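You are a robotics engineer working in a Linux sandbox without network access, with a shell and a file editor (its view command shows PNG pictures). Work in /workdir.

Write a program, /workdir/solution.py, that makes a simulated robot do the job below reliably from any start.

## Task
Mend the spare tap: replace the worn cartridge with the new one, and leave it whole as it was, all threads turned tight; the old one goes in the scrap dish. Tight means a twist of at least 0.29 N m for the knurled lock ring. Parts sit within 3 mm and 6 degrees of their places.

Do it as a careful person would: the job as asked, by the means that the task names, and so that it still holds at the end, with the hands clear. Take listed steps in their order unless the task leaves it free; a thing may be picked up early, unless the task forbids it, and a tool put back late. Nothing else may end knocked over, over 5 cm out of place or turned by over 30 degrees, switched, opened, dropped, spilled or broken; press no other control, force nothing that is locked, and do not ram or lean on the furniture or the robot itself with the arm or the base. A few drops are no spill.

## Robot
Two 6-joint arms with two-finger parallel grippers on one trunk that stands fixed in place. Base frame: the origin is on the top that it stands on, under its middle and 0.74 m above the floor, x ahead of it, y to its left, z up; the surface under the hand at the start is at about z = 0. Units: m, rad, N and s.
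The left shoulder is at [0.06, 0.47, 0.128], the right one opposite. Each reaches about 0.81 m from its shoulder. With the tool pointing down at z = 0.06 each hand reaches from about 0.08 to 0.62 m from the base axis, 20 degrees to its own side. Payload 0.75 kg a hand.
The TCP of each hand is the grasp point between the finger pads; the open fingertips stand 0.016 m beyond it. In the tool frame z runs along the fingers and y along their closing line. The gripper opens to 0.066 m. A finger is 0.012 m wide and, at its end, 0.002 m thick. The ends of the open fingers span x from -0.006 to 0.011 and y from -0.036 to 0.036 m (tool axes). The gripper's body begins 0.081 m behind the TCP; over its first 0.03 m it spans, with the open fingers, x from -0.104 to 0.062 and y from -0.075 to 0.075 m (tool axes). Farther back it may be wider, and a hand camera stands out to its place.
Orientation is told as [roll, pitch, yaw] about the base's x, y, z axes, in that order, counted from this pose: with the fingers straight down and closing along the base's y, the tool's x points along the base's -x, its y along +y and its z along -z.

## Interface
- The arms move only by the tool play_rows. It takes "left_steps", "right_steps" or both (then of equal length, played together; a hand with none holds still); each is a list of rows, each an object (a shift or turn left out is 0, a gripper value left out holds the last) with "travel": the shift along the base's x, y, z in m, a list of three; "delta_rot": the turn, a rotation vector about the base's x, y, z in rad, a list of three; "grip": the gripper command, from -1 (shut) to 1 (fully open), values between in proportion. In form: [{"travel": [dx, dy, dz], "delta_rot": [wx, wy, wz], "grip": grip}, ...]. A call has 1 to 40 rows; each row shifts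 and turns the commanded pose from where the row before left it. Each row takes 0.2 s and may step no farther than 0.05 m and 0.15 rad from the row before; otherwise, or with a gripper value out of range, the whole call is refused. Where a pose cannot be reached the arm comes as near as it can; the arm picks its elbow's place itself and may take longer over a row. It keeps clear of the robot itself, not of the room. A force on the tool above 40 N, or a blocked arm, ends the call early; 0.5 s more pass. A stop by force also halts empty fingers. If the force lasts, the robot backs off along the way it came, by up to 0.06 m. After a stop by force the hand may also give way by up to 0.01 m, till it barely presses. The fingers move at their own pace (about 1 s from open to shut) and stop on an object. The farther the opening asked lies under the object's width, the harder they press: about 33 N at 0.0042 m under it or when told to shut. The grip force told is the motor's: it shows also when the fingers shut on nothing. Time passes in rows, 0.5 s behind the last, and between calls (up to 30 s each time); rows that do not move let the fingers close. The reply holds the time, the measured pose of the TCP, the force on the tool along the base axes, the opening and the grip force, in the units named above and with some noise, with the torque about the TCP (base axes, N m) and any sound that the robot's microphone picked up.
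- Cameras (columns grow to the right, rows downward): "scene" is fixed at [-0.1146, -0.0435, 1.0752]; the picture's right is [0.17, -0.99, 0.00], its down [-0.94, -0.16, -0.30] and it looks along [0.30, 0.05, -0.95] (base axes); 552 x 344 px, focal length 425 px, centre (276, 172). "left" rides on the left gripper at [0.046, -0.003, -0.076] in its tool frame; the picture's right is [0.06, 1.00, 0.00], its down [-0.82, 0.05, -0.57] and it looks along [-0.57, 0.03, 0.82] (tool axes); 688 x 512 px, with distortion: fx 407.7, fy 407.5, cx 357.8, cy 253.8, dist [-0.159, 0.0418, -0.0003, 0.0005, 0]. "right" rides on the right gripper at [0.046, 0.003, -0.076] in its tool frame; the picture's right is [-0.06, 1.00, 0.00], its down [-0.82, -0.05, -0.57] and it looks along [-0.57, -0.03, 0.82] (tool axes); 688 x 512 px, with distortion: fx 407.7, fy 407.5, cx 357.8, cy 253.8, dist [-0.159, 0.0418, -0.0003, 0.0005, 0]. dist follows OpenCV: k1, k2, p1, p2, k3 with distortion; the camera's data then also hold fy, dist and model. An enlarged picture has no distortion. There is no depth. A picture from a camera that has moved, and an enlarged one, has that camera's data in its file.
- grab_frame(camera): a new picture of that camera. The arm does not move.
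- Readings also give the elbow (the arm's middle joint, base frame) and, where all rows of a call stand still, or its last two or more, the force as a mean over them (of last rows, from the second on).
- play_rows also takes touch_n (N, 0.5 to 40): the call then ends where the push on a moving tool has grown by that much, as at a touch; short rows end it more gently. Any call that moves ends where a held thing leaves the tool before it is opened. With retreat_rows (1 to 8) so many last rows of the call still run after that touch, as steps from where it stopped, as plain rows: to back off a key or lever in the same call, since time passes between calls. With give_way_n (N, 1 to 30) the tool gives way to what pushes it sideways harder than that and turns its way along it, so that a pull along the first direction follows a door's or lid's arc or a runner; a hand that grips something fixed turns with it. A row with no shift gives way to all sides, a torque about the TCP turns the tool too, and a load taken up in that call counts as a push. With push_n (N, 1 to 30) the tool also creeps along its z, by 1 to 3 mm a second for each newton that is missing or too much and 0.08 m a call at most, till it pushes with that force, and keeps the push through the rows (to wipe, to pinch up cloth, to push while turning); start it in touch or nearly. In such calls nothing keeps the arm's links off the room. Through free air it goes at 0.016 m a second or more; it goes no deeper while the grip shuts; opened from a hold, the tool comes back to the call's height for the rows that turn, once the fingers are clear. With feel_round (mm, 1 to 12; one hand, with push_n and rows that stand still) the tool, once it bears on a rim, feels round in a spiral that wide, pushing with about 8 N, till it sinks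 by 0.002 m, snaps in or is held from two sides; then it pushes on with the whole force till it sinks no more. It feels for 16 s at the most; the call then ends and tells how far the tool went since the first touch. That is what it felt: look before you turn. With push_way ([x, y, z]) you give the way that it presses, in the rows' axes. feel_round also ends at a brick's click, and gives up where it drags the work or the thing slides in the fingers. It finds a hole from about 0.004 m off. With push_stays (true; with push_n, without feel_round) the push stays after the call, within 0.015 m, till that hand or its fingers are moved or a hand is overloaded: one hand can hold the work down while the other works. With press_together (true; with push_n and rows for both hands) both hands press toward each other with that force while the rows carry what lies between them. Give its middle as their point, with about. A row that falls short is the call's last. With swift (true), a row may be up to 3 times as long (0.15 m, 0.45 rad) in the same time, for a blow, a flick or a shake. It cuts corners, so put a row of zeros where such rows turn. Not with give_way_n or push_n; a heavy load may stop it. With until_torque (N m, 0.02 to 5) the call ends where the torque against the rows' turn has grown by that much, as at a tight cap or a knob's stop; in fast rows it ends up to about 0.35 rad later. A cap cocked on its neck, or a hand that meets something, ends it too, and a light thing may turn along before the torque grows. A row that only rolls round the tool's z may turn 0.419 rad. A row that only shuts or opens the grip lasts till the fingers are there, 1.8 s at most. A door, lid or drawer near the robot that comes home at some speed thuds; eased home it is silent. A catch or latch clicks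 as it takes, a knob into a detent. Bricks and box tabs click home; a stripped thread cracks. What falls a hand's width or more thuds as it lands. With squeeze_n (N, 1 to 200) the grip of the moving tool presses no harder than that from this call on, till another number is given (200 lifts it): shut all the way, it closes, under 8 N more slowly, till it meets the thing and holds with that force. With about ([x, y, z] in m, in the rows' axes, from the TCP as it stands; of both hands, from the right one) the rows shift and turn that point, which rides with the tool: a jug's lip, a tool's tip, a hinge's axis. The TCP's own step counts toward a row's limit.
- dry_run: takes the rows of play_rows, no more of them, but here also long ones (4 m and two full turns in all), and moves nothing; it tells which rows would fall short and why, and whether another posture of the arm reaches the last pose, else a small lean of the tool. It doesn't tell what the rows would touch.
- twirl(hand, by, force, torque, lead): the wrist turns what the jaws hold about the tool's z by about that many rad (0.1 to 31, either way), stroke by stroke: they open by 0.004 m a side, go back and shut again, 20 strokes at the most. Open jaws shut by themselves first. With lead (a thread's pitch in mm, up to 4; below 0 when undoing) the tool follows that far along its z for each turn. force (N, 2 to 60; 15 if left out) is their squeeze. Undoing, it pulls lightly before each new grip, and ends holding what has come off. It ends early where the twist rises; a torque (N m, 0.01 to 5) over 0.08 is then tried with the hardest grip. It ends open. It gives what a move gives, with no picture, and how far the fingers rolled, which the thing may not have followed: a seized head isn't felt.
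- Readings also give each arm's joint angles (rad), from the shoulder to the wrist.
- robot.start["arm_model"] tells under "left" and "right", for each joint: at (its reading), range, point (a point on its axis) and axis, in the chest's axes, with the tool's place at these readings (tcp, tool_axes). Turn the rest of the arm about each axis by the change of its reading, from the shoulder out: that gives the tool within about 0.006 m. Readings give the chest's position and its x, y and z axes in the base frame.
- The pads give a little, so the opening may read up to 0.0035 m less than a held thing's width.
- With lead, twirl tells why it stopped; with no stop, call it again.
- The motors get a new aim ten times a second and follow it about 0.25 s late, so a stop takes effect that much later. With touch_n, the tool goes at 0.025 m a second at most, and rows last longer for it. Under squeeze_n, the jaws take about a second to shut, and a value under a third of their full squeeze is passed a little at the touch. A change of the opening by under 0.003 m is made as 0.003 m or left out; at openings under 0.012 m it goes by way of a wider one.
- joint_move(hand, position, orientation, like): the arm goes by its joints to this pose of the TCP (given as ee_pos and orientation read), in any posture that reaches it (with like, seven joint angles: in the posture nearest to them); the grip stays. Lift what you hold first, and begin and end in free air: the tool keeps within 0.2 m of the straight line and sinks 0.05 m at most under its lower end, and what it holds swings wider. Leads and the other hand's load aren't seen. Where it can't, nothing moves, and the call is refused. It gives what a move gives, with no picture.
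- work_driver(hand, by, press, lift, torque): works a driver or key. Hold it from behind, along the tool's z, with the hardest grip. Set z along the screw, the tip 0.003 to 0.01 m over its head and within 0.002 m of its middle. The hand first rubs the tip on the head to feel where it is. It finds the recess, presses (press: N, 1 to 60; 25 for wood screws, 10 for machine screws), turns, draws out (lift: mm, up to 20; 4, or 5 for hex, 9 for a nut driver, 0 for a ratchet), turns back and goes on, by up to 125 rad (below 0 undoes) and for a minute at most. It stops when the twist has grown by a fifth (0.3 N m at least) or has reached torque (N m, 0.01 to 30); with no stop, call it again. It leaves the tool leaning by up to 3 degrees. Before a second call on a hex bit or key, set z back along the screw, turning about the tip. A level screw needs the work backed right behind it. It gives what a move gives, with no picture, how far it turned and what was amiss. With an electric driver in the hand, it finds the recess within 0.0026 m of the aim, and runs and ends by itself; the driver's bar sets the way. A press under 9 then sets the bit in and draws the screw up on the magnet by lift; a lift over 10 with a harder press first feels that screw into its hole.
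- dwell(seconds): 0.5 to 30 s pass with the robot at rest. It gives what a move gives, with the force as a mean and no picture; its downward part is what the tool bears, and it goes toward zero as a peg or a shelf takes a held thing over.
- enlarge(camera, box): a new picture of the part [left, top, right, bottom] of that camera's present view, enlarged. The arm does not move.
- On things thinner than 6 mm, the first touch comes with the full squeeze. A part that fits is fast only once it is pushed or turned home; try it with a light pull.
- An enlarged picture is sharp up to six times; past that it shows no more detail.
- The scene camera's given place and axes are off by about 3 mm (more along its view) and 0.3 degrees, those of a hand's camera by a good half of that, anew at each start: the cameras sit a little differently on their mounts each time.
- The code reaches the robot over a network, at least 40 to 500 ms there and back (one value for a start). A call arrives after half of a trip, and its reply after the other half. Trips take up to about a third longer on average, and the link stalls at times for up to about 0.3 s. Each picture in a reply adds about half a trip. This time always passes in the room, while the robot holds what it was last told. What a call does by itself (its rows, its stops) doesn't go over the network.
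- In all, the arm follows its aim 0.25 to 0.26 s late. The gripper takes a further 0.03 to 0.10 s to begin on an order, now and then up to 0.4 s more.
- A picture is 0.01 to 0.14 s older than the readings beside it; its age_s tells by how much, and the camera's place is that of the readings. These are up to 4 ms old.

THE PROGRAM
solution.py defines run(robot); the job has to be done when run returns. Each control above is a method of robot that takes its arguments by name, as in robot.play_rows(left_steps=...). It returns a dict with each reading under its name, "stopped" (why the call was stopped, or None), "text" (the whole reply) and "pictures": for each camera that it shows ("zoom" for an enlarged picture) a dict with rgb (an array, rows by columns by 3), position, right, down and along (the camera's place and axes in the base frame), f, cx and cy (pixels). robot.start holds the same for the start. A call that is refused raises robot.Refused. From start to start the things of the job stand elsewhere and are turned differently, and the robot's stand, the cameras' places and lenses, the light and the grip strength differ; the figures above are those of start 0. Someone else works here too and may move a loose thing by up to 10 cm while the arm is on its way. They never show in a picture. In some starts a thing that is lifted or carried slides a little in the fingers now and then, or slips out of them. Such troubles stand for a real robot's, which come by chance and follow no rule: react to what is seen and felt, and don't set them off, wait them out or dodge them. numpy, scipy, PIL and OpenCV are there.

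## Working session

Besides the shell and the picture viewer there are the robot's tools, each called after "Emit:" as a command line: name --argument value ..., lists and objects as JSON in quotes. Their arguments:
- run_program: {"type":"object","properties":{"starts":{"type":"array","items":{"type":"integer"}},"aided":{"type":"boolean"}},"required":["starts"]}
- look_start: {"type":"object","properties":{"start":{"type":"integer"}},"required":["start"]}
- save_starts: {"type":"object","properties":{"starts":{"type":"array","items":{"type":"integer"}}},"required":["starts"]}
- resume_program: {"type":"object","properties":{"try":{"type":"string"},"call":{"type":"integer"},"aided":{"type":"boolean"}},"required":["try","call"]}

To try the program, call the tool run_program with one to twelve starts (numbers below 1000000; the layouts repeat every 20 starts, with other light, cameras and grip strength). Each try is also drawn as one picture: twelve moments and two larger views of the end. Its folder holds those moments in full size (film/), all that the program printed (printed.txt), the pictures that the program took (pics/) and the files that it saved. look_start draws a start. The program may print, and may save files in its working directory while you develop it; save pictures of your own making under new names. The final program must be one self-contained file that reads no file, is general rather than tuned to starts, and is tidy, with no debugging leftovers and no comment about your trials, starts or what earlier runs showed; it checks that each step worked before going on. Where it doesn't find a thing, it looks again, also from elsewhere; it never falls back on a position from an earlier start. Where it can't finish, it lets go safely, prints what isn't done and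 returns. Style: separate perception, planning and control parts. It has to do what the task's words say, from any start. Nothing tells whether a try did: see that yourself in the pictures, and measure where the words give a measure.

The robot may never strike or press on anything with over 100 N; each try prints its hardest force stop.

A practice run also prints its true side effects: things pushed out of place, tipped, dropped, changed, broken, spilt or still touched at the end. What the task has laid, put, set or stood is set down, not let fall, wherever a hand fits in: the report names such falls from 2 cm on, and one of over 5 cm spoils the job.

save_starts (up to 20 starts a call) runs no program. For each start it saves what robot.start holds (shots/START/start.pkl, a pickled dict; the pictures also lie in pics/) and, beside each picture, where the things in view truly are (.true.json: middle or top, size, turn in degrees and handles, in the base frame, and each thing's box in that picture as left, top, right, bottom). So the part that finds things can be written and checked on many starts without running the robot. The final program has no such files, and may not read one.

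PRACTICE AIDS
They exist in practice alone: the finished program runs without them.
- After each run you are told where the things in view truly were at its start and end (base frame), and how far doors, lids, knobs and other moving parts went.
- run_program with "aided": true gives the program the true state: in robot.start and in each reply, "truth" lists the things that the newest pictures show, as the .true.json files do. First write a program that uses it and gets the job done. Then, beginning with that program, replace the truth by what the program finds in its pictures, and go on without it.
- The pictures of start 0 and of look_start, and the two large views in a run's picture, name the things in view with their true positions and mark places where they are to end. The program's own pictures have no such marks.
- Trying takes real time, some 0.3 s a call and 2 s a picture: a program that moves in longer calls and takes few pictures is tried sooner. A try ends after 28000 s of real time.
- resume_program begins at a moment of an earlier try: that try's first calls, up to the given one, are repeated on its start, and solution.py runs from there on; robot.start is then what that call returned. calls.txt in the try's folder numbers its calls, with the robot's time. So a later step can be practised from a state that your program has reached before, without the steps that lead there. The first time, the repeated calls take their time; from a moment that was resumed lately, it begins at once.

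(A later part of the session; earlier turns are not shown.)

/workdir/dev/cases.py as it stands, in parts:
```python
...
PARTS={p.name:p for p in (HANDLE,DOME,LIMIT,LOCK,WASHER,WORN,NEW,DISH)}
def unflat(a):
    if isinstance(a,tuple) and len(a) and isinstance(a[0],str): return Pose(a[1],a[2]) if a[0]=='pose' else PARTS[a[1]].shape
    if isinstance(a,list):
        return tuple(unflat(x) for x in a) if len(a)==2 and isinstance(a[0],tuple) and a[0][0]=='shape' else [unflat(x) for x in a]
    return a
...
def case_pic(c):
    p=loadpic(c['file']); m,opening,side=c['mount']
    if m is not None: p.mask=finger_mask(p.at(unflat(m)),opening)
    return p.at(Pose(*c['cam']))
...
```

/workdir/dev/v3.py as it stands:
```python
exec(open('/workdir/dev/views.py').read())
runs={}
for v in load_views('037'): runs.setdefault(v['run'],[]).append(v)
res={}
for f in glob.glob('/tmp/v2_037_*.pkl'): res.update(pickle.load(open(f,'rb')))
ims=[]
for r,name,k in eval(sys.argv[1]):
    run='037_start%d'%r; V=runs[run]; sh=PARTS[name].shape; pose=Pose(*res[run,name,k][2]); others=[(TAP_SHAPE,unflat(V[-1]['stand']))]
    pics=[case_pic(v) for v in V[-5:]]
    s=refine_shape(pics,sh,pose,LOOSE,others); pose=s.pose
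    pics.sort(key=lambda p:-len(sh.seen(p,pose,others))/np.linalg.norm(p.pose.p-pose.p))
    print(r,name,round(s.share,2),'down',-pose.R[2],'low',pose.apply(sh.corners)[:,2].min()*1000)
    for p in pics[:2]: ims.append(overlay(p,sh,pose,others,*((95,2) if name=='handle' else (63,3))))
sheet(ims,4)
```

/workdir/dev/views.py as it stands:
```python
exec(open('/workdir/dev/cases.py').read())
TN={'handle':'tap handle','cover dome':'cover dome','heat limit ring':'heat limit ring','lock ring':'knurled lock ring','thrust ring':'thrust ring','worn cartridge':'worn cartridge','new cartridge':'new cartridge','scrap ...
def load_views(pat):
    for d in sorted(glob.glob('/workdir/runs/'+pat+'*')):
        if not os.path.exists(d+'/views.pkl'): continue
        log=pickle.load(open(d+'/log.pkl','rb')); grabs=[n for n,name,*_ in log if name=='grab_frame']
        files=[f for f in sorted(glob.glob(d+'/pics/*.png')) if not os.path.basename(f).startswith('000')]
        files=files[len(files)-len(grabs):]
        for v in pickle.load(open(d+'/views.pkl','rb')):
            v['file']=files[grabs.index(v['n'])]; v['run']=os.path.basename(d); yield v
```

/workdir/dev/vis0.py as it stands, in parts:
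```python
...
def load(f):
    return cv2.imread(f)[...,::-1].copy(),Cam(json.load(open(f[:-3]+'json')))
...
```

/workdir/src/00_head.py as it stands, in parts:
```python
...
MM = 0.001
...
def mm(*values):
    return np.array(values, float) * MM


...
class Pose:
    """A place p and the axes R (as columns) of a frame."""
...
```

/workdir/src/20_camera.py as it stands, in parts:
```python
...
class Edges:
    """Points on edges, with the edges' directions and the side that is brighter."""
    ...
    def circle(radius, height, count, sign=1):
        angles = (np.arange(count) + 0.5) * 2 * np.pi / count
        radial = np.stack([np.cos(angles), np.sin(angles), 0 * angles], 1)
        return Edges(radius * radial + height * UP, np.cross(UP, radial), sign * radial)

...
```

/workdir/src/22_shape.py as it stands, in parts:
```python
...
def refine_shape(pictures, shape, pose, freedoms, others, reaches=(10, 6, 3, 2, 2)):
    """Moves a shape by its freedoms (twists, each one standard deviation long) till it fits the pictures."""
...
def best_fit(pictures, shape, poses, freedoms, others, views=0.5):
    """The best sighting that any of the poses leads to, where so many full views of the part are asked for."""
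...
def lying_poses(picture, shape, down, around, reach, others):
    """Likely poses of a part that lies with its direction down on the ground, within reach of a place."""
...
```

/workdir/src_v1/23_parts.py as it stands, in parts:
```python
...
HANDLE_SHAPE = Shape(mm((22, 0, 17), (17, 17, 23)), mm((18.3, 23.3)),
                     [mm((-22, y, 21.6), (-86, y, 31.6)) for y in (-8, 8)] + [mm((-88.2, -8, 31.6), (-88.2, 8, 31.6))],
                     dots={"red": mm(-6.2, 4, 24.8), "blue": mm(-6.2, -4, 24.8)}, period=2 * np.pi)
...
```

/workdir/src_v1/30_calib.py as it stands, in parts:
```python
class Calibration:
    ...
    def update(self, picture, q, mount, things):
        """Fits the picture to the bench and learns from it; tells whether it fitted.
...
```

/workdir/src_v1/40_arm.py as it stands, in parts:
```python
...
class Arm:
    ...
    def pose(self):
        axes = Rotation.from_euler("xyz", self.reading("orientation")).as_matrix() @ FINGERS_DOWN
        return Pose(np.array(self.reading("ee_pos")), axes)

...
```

View /workdir/pics/z1.png

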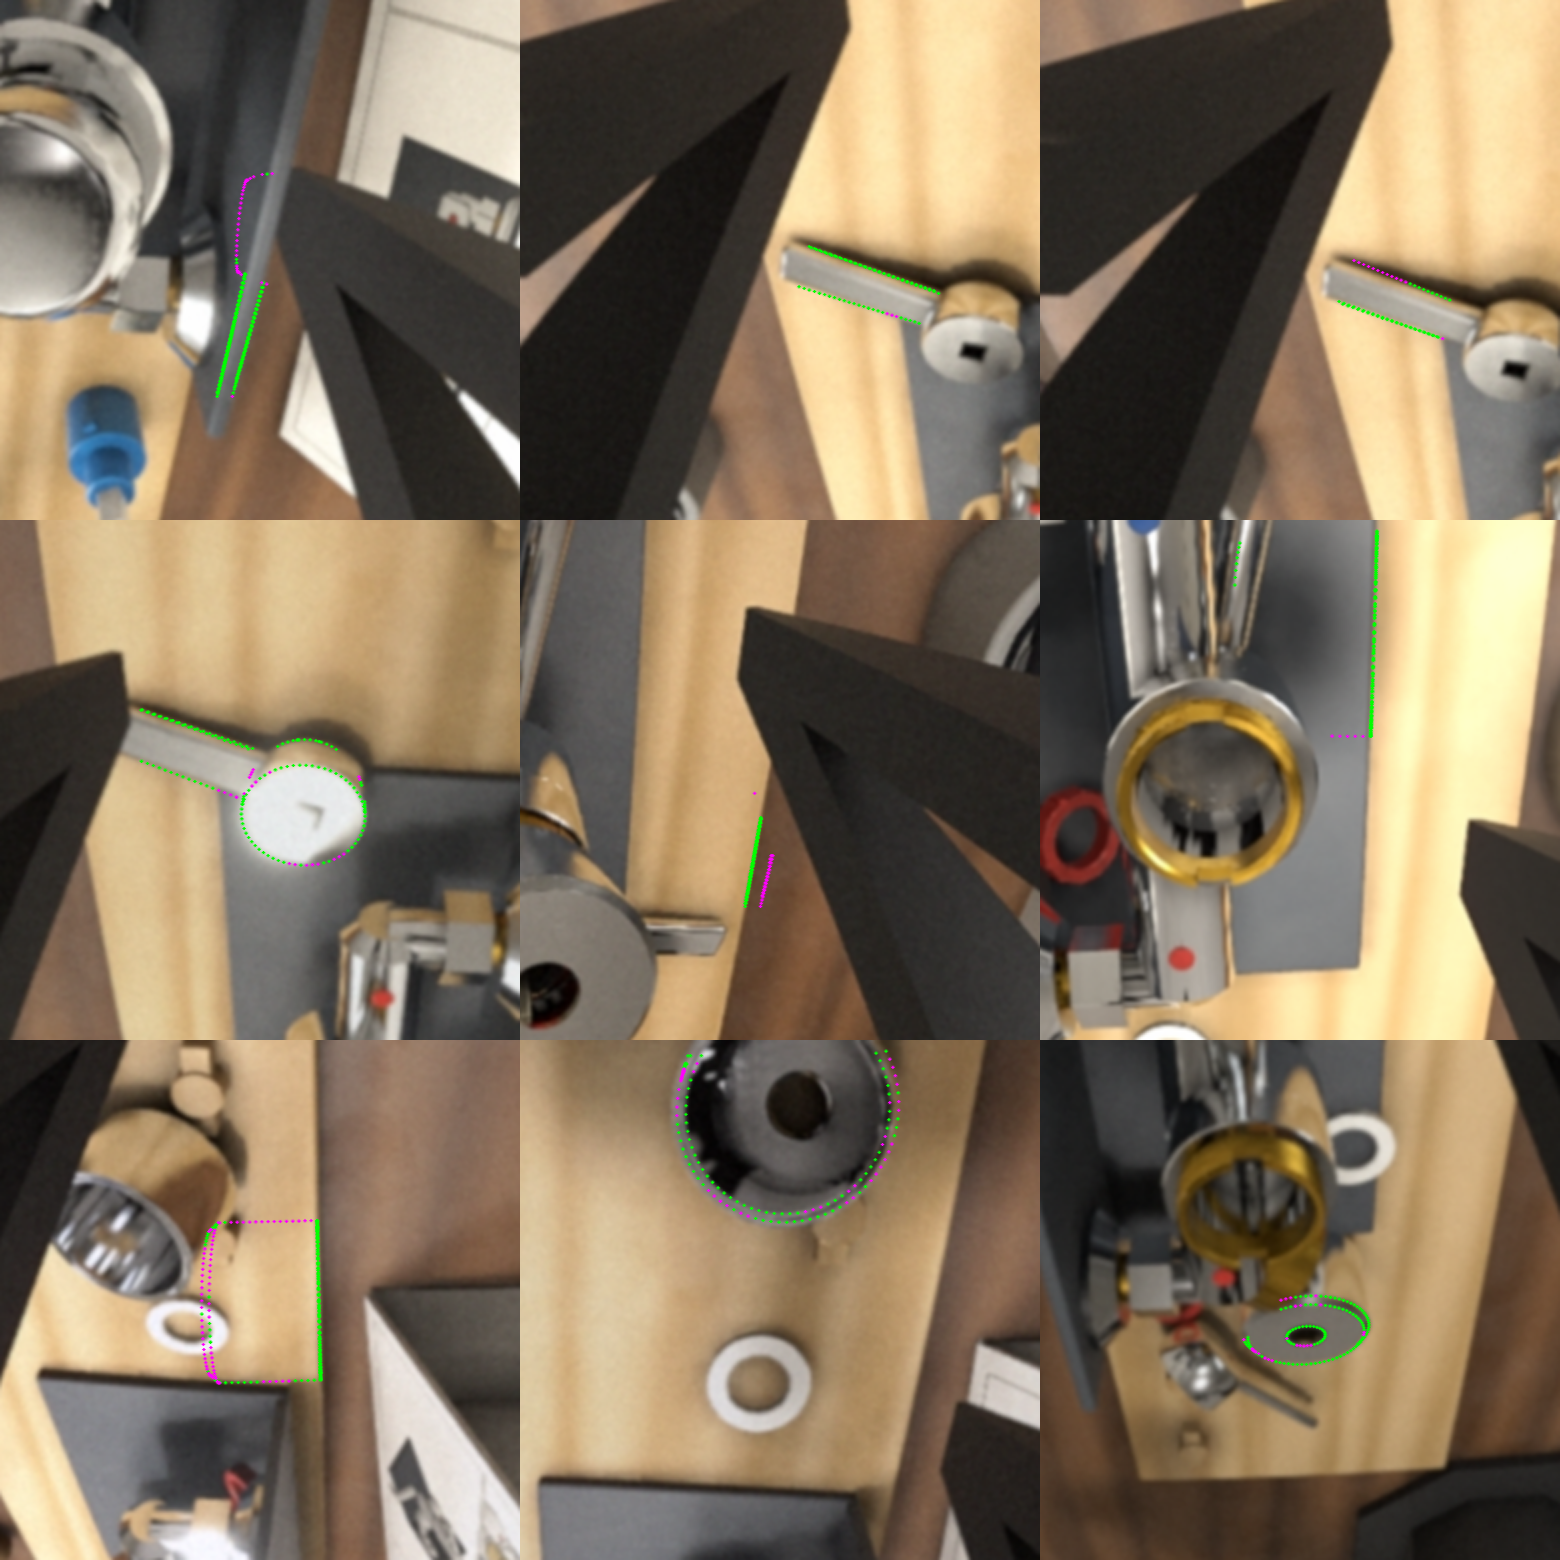

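```bash
cd /workdir && sed -i "s#glob.glob('/tmp/v2_037_\*.pkl')#['/tmp/v2_037_handle.pkl','/tmp/v2_037_dome_lock.pkl']#" dev/v3.py; OMP_NUM_THREADS=1 python3 dev/v3.py "[(0,'handle',4),(2,'handle',4),(11,'handle',6),(11,'cover dome',4),(7,'cover dome',4),(2,'lock ring',2)]" && echo OK
```

```text
Traceback (most recent call last):
  File "/workdir/dev/v3.py", line 5, in <module>
    for f in ['/tmp/v2_037_handle.pkl','/tmp/v2_037_dome_lock.pkl']: res.update(pickle.load(open(f,'rb')))
                                                                                            ~~~~^^^^^^^^
FileNotFoundError: [Errno 2] No such file or directory: '/tmp/v2_037_handle.pkl'
```

```bash
cd /workdir && cat /tmp/c.txt; cat > /tmp/h.py <<'E'
exec(open('/workdir/dev/views.py').read())
runs={}
for v in load_views('037'): runs.setdefault(v['run'],[]).append(v)
res={}
for r,c,ks,k in ((0,(-51,113,0),[3],4),(2,(11,208,0),[1,2],4),(11,(-35,322,0),[3],6)):
    V=runs['037_start%d'%r]; pics=[case_pic(v) for v in V[-5:]]; others=[(TAP_SHAPE,unflat(V[-1]['stand']))]; sh=HANDLE_SHAPE
    poses=[q for p in pics for i in ks for q in lying_poses(p,sh,sh.downs[i],mm(*c),0,others)]
    s=best_fit(pics,sh,poses,LOOSE,others,1.7); res['037_start%d'%r,'handle',k]=(s.share,s.views,(s.pose.p,s.pose.R),0)
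pickle.dump(res,open('/tmp/v2_037_handle.pkl','wb'))
E
export OMP_NUM_THREADS=1; python3 /tmp/h.py;  python3 dev/v3.py "[(0,'handle',4),(2,'handle',4),(11,'handle',6),(11,'cover dome',4),(7,'cover dome',4),(2,'lock ring',2)]" && echo OK
```

```text
0 heat limi [  0   0 138] 0 | 0.00/999/None 0.00/999/None 0.00/999/None 0.00/999/None 0.00/999/None 0.00/999/None 6s
0 handle 0.67 down [0.02 0.04 1.  ] low 10.389884250220717
2 handle 0.65 down [-0.1  -0.93  0.34] low 7.812897297135433
11 handle 0.76 down [0.03 0.12 0.99] low 3.7257401321362895
11 cover dome 0.52 down [ 0.03 -0.19  0.98] low 8.487636747665722
7 cover dome 0.78 down [ 1.    0.04 -0.  ] low 8.917241065298786
2 lock ring 0.61 down [ 0.99 -0.02 -0.12] low 17.074227989524115
OK
```

View /workdir/pics/z1.png

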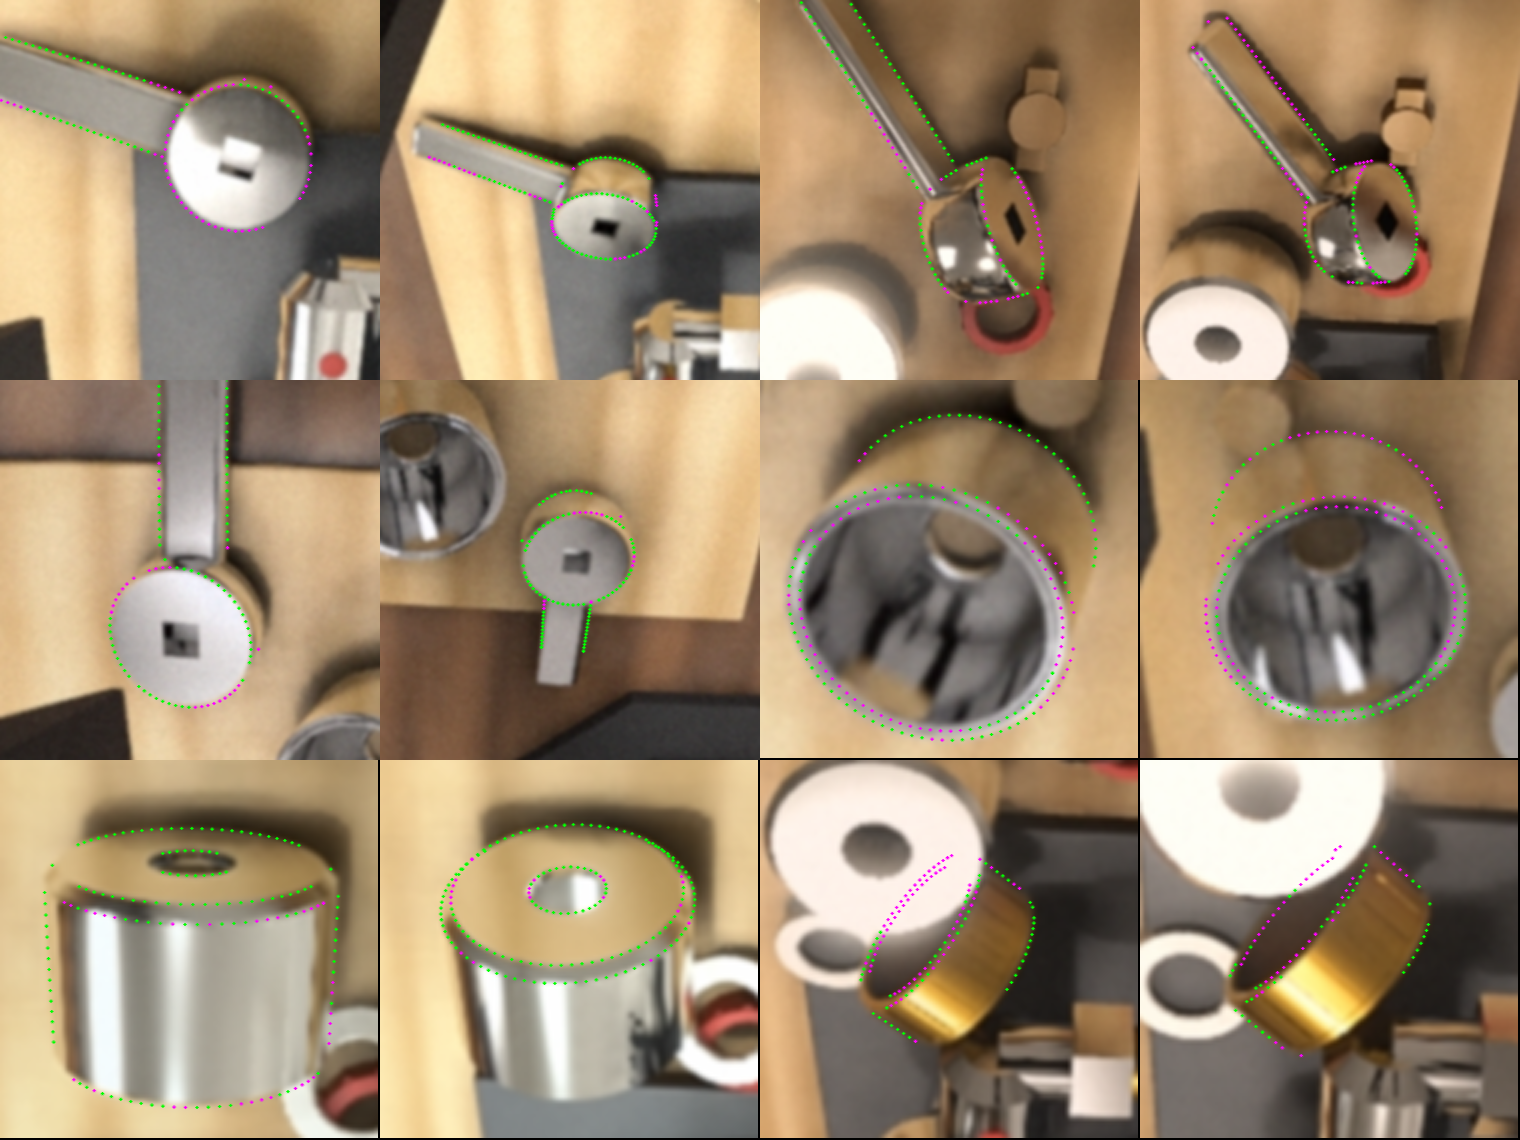

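```bash
cat /tmp/c.txt
```

```text
0 heat limi [  0   0 138] 0 | 0.00/999/None 0.00/999/None 0.00/999/None 0.00/999/None 0.00/999/None 0.00/999/None 6s
```

```bash
cd /workdir && export OMP_NUM_THREADS=1; cat > /tmp/t.py <<'E'
exec(open('/workdir/dev/views.py').read())
runs={}
for v in load_views('037'): runs.setdefault(v['run'],[]).append(v)
res={}
for f in ['/tmp/v2_037_handle.pkl','/tmp/v2_037_dome_lock.pkl']: res.update(pickle.load(open(f,'rb')))
def test(cases,variants):
    data=[]
    for r,name,k in cases:
        V=runs['037_start%d'%r]; data.append(([case_pic(v) for v in V[-5:]],Pose(*res['037_start%d'%r,name,k][2]),[(TAP_SHAPE,unflat(V[-1]['stand']))]))
    sh=PARTS[name].shape
    for var in variants:
        sh.low_rims=[Edges.circle(r*MM,h*MM,int(r*2.4)+12) for r,h in var]
        print(name,var,[round(float(refine_shape(p,sh,q,LOOSE,o).share),2) for p,q,o in data],flush=True)
test([(0,'handle',4),(2,'handle',4),(11,'handle',6)],[[(r,h)] for r in (21,21.5,22) for h in (-0.5,0,0.5)])
test([(11,'cover dome',4),(7,'cover dome',4)],[[(a,0),(b,0)] for a in (29,29.6) for b in (26,26.6,27.2)]+[[(29.6,0)]])
test([(2,'lock ring',2)],[[(r,0)] for r in (22,22.6,23.2,23.8)])
E
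python3 /tmp/t.py > /tmp/t.txt 2>&1 & timeout 570 python3 dev/v2.py 037 limit thrust worn > /tmp/c.txt 2>&1; wait; cat /tmp/t.txt /tmp/c.txt
```

```text
handle [(21, -0.5)] [0.78, 0.66, 0.76]
handle [(21, 0)] [0.78, 0.66, 0.76]
handle [(21, 0.5)] [0.76, 0.72, 0.85]
handle [(21.5, -0.5)] [0.77, 0.66, 0.78]
handle [(21.5, 0)] [0.76, 0.65, 0.78]
handle [(21.5, 0.5)] [0.76, 0.72, 0.85]
handle [(22, -0.5)] [0.68, 0.65, 0.76]
handle [(22, 0)] [0.67, 0.65, 0.76]
handle [(22, 0.5)] [0.66, 0.67, 0.78]
cover dome [(29, 0), (26, 0)] [0.76, 0.76]
cover dome [(29, 0), (26.6, 0)] [0.66, 0.78]
cover dome [(29, 0), (27.2, 0)] [0.57, 0.78]
cover dome [(29.6, 0), (26, 0)] [0.84, 0.78]
cover dome [(29.6, 0), (26.6, 0)] [0.67, 0.78]
cover dome [(29.6, 0), (27.2, 0)] [0.52, 0.78]
cover dome [(29.6, 0)] [0.83, 0.77]
lock ring [(22, 0)] [0.56]
lock ring [(22.6, 0)] [0.58]
lock ring [(23.2, 0)] [0.62]
lock ring [(23.8, 0)] [0.65]
0 heat limi [  0   0 138] 0 | 0.00/999/None 0.00/999/None 0.00/999/None 0.00/999/None 0.00/999/None 0.00/999/None 8s
0 worn cart [  0   0 128] 0 | 0.25/35/33 0.38/140/7 0.37/37/29 0.33/43/27 0.72/207/0 0.72/207/0 108s
11 heat limi [49 40 31] 139 | 0.16/15/98 0.20/10/3 0.20/9/3 0.24/13/10 0.22/13/7 0.34/13/6 14s
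11 thrust ri [ 26 153  12] 0 | 0.33/188/10 0.72/1/0 0.88/1/1 0.88/1/1 15s
11 worn cart [-162  -82   18] 90 | 0.50/234/0 0.55/2/89 0.88/234/0 0.86/233/0 0.84/233/0 0.84/233/0 93s
2 heat limi [ 45 148  14] 0 | 0.28/1/6 0.56/1/3 0.69/1/1 0.64/1/5 15s
2 thrust ri [-42  55  19] 0 | 0.48/2/1 0.64/5/1 0.71/1/1 0.69/1/0 11s
2 worn cart [  57 -154   27] 90 | 0.46/40/0 0.60/1/89 0.88/40/1 0.85/40/0 0.83/41/0 0.83/41/0 94s
5 heat limi [-53  47  22] 180 | 0.55/1/2 0.84/2/2 0.88/2/1 0.87/2/1 10s
5 thrust ri [  0   0 128] 0 | 0.19/4/34 0.19/4/34 0.35/44/22 0.35/44/22 0.35/44/22 0.31/29/32 25s
5 worn cart [  0  -1 128] 0 | 0.27/3/1 0.33/125/84 0.53/2/1 0.53/1/1 0.76/207/0 0.76/207/0 112s
7 heat limi [ 25 126  14] 0 | 0.32/15/85 0.41/20/92 0.39/19/94 0.38/21/87 0.38/21/87 0.37/10/83 28s
7 thrust ri [ 19 139  19] 25 | 0.30/6/4 0.60/2/14 0.67/1/17 0.68/1/20 12s
```

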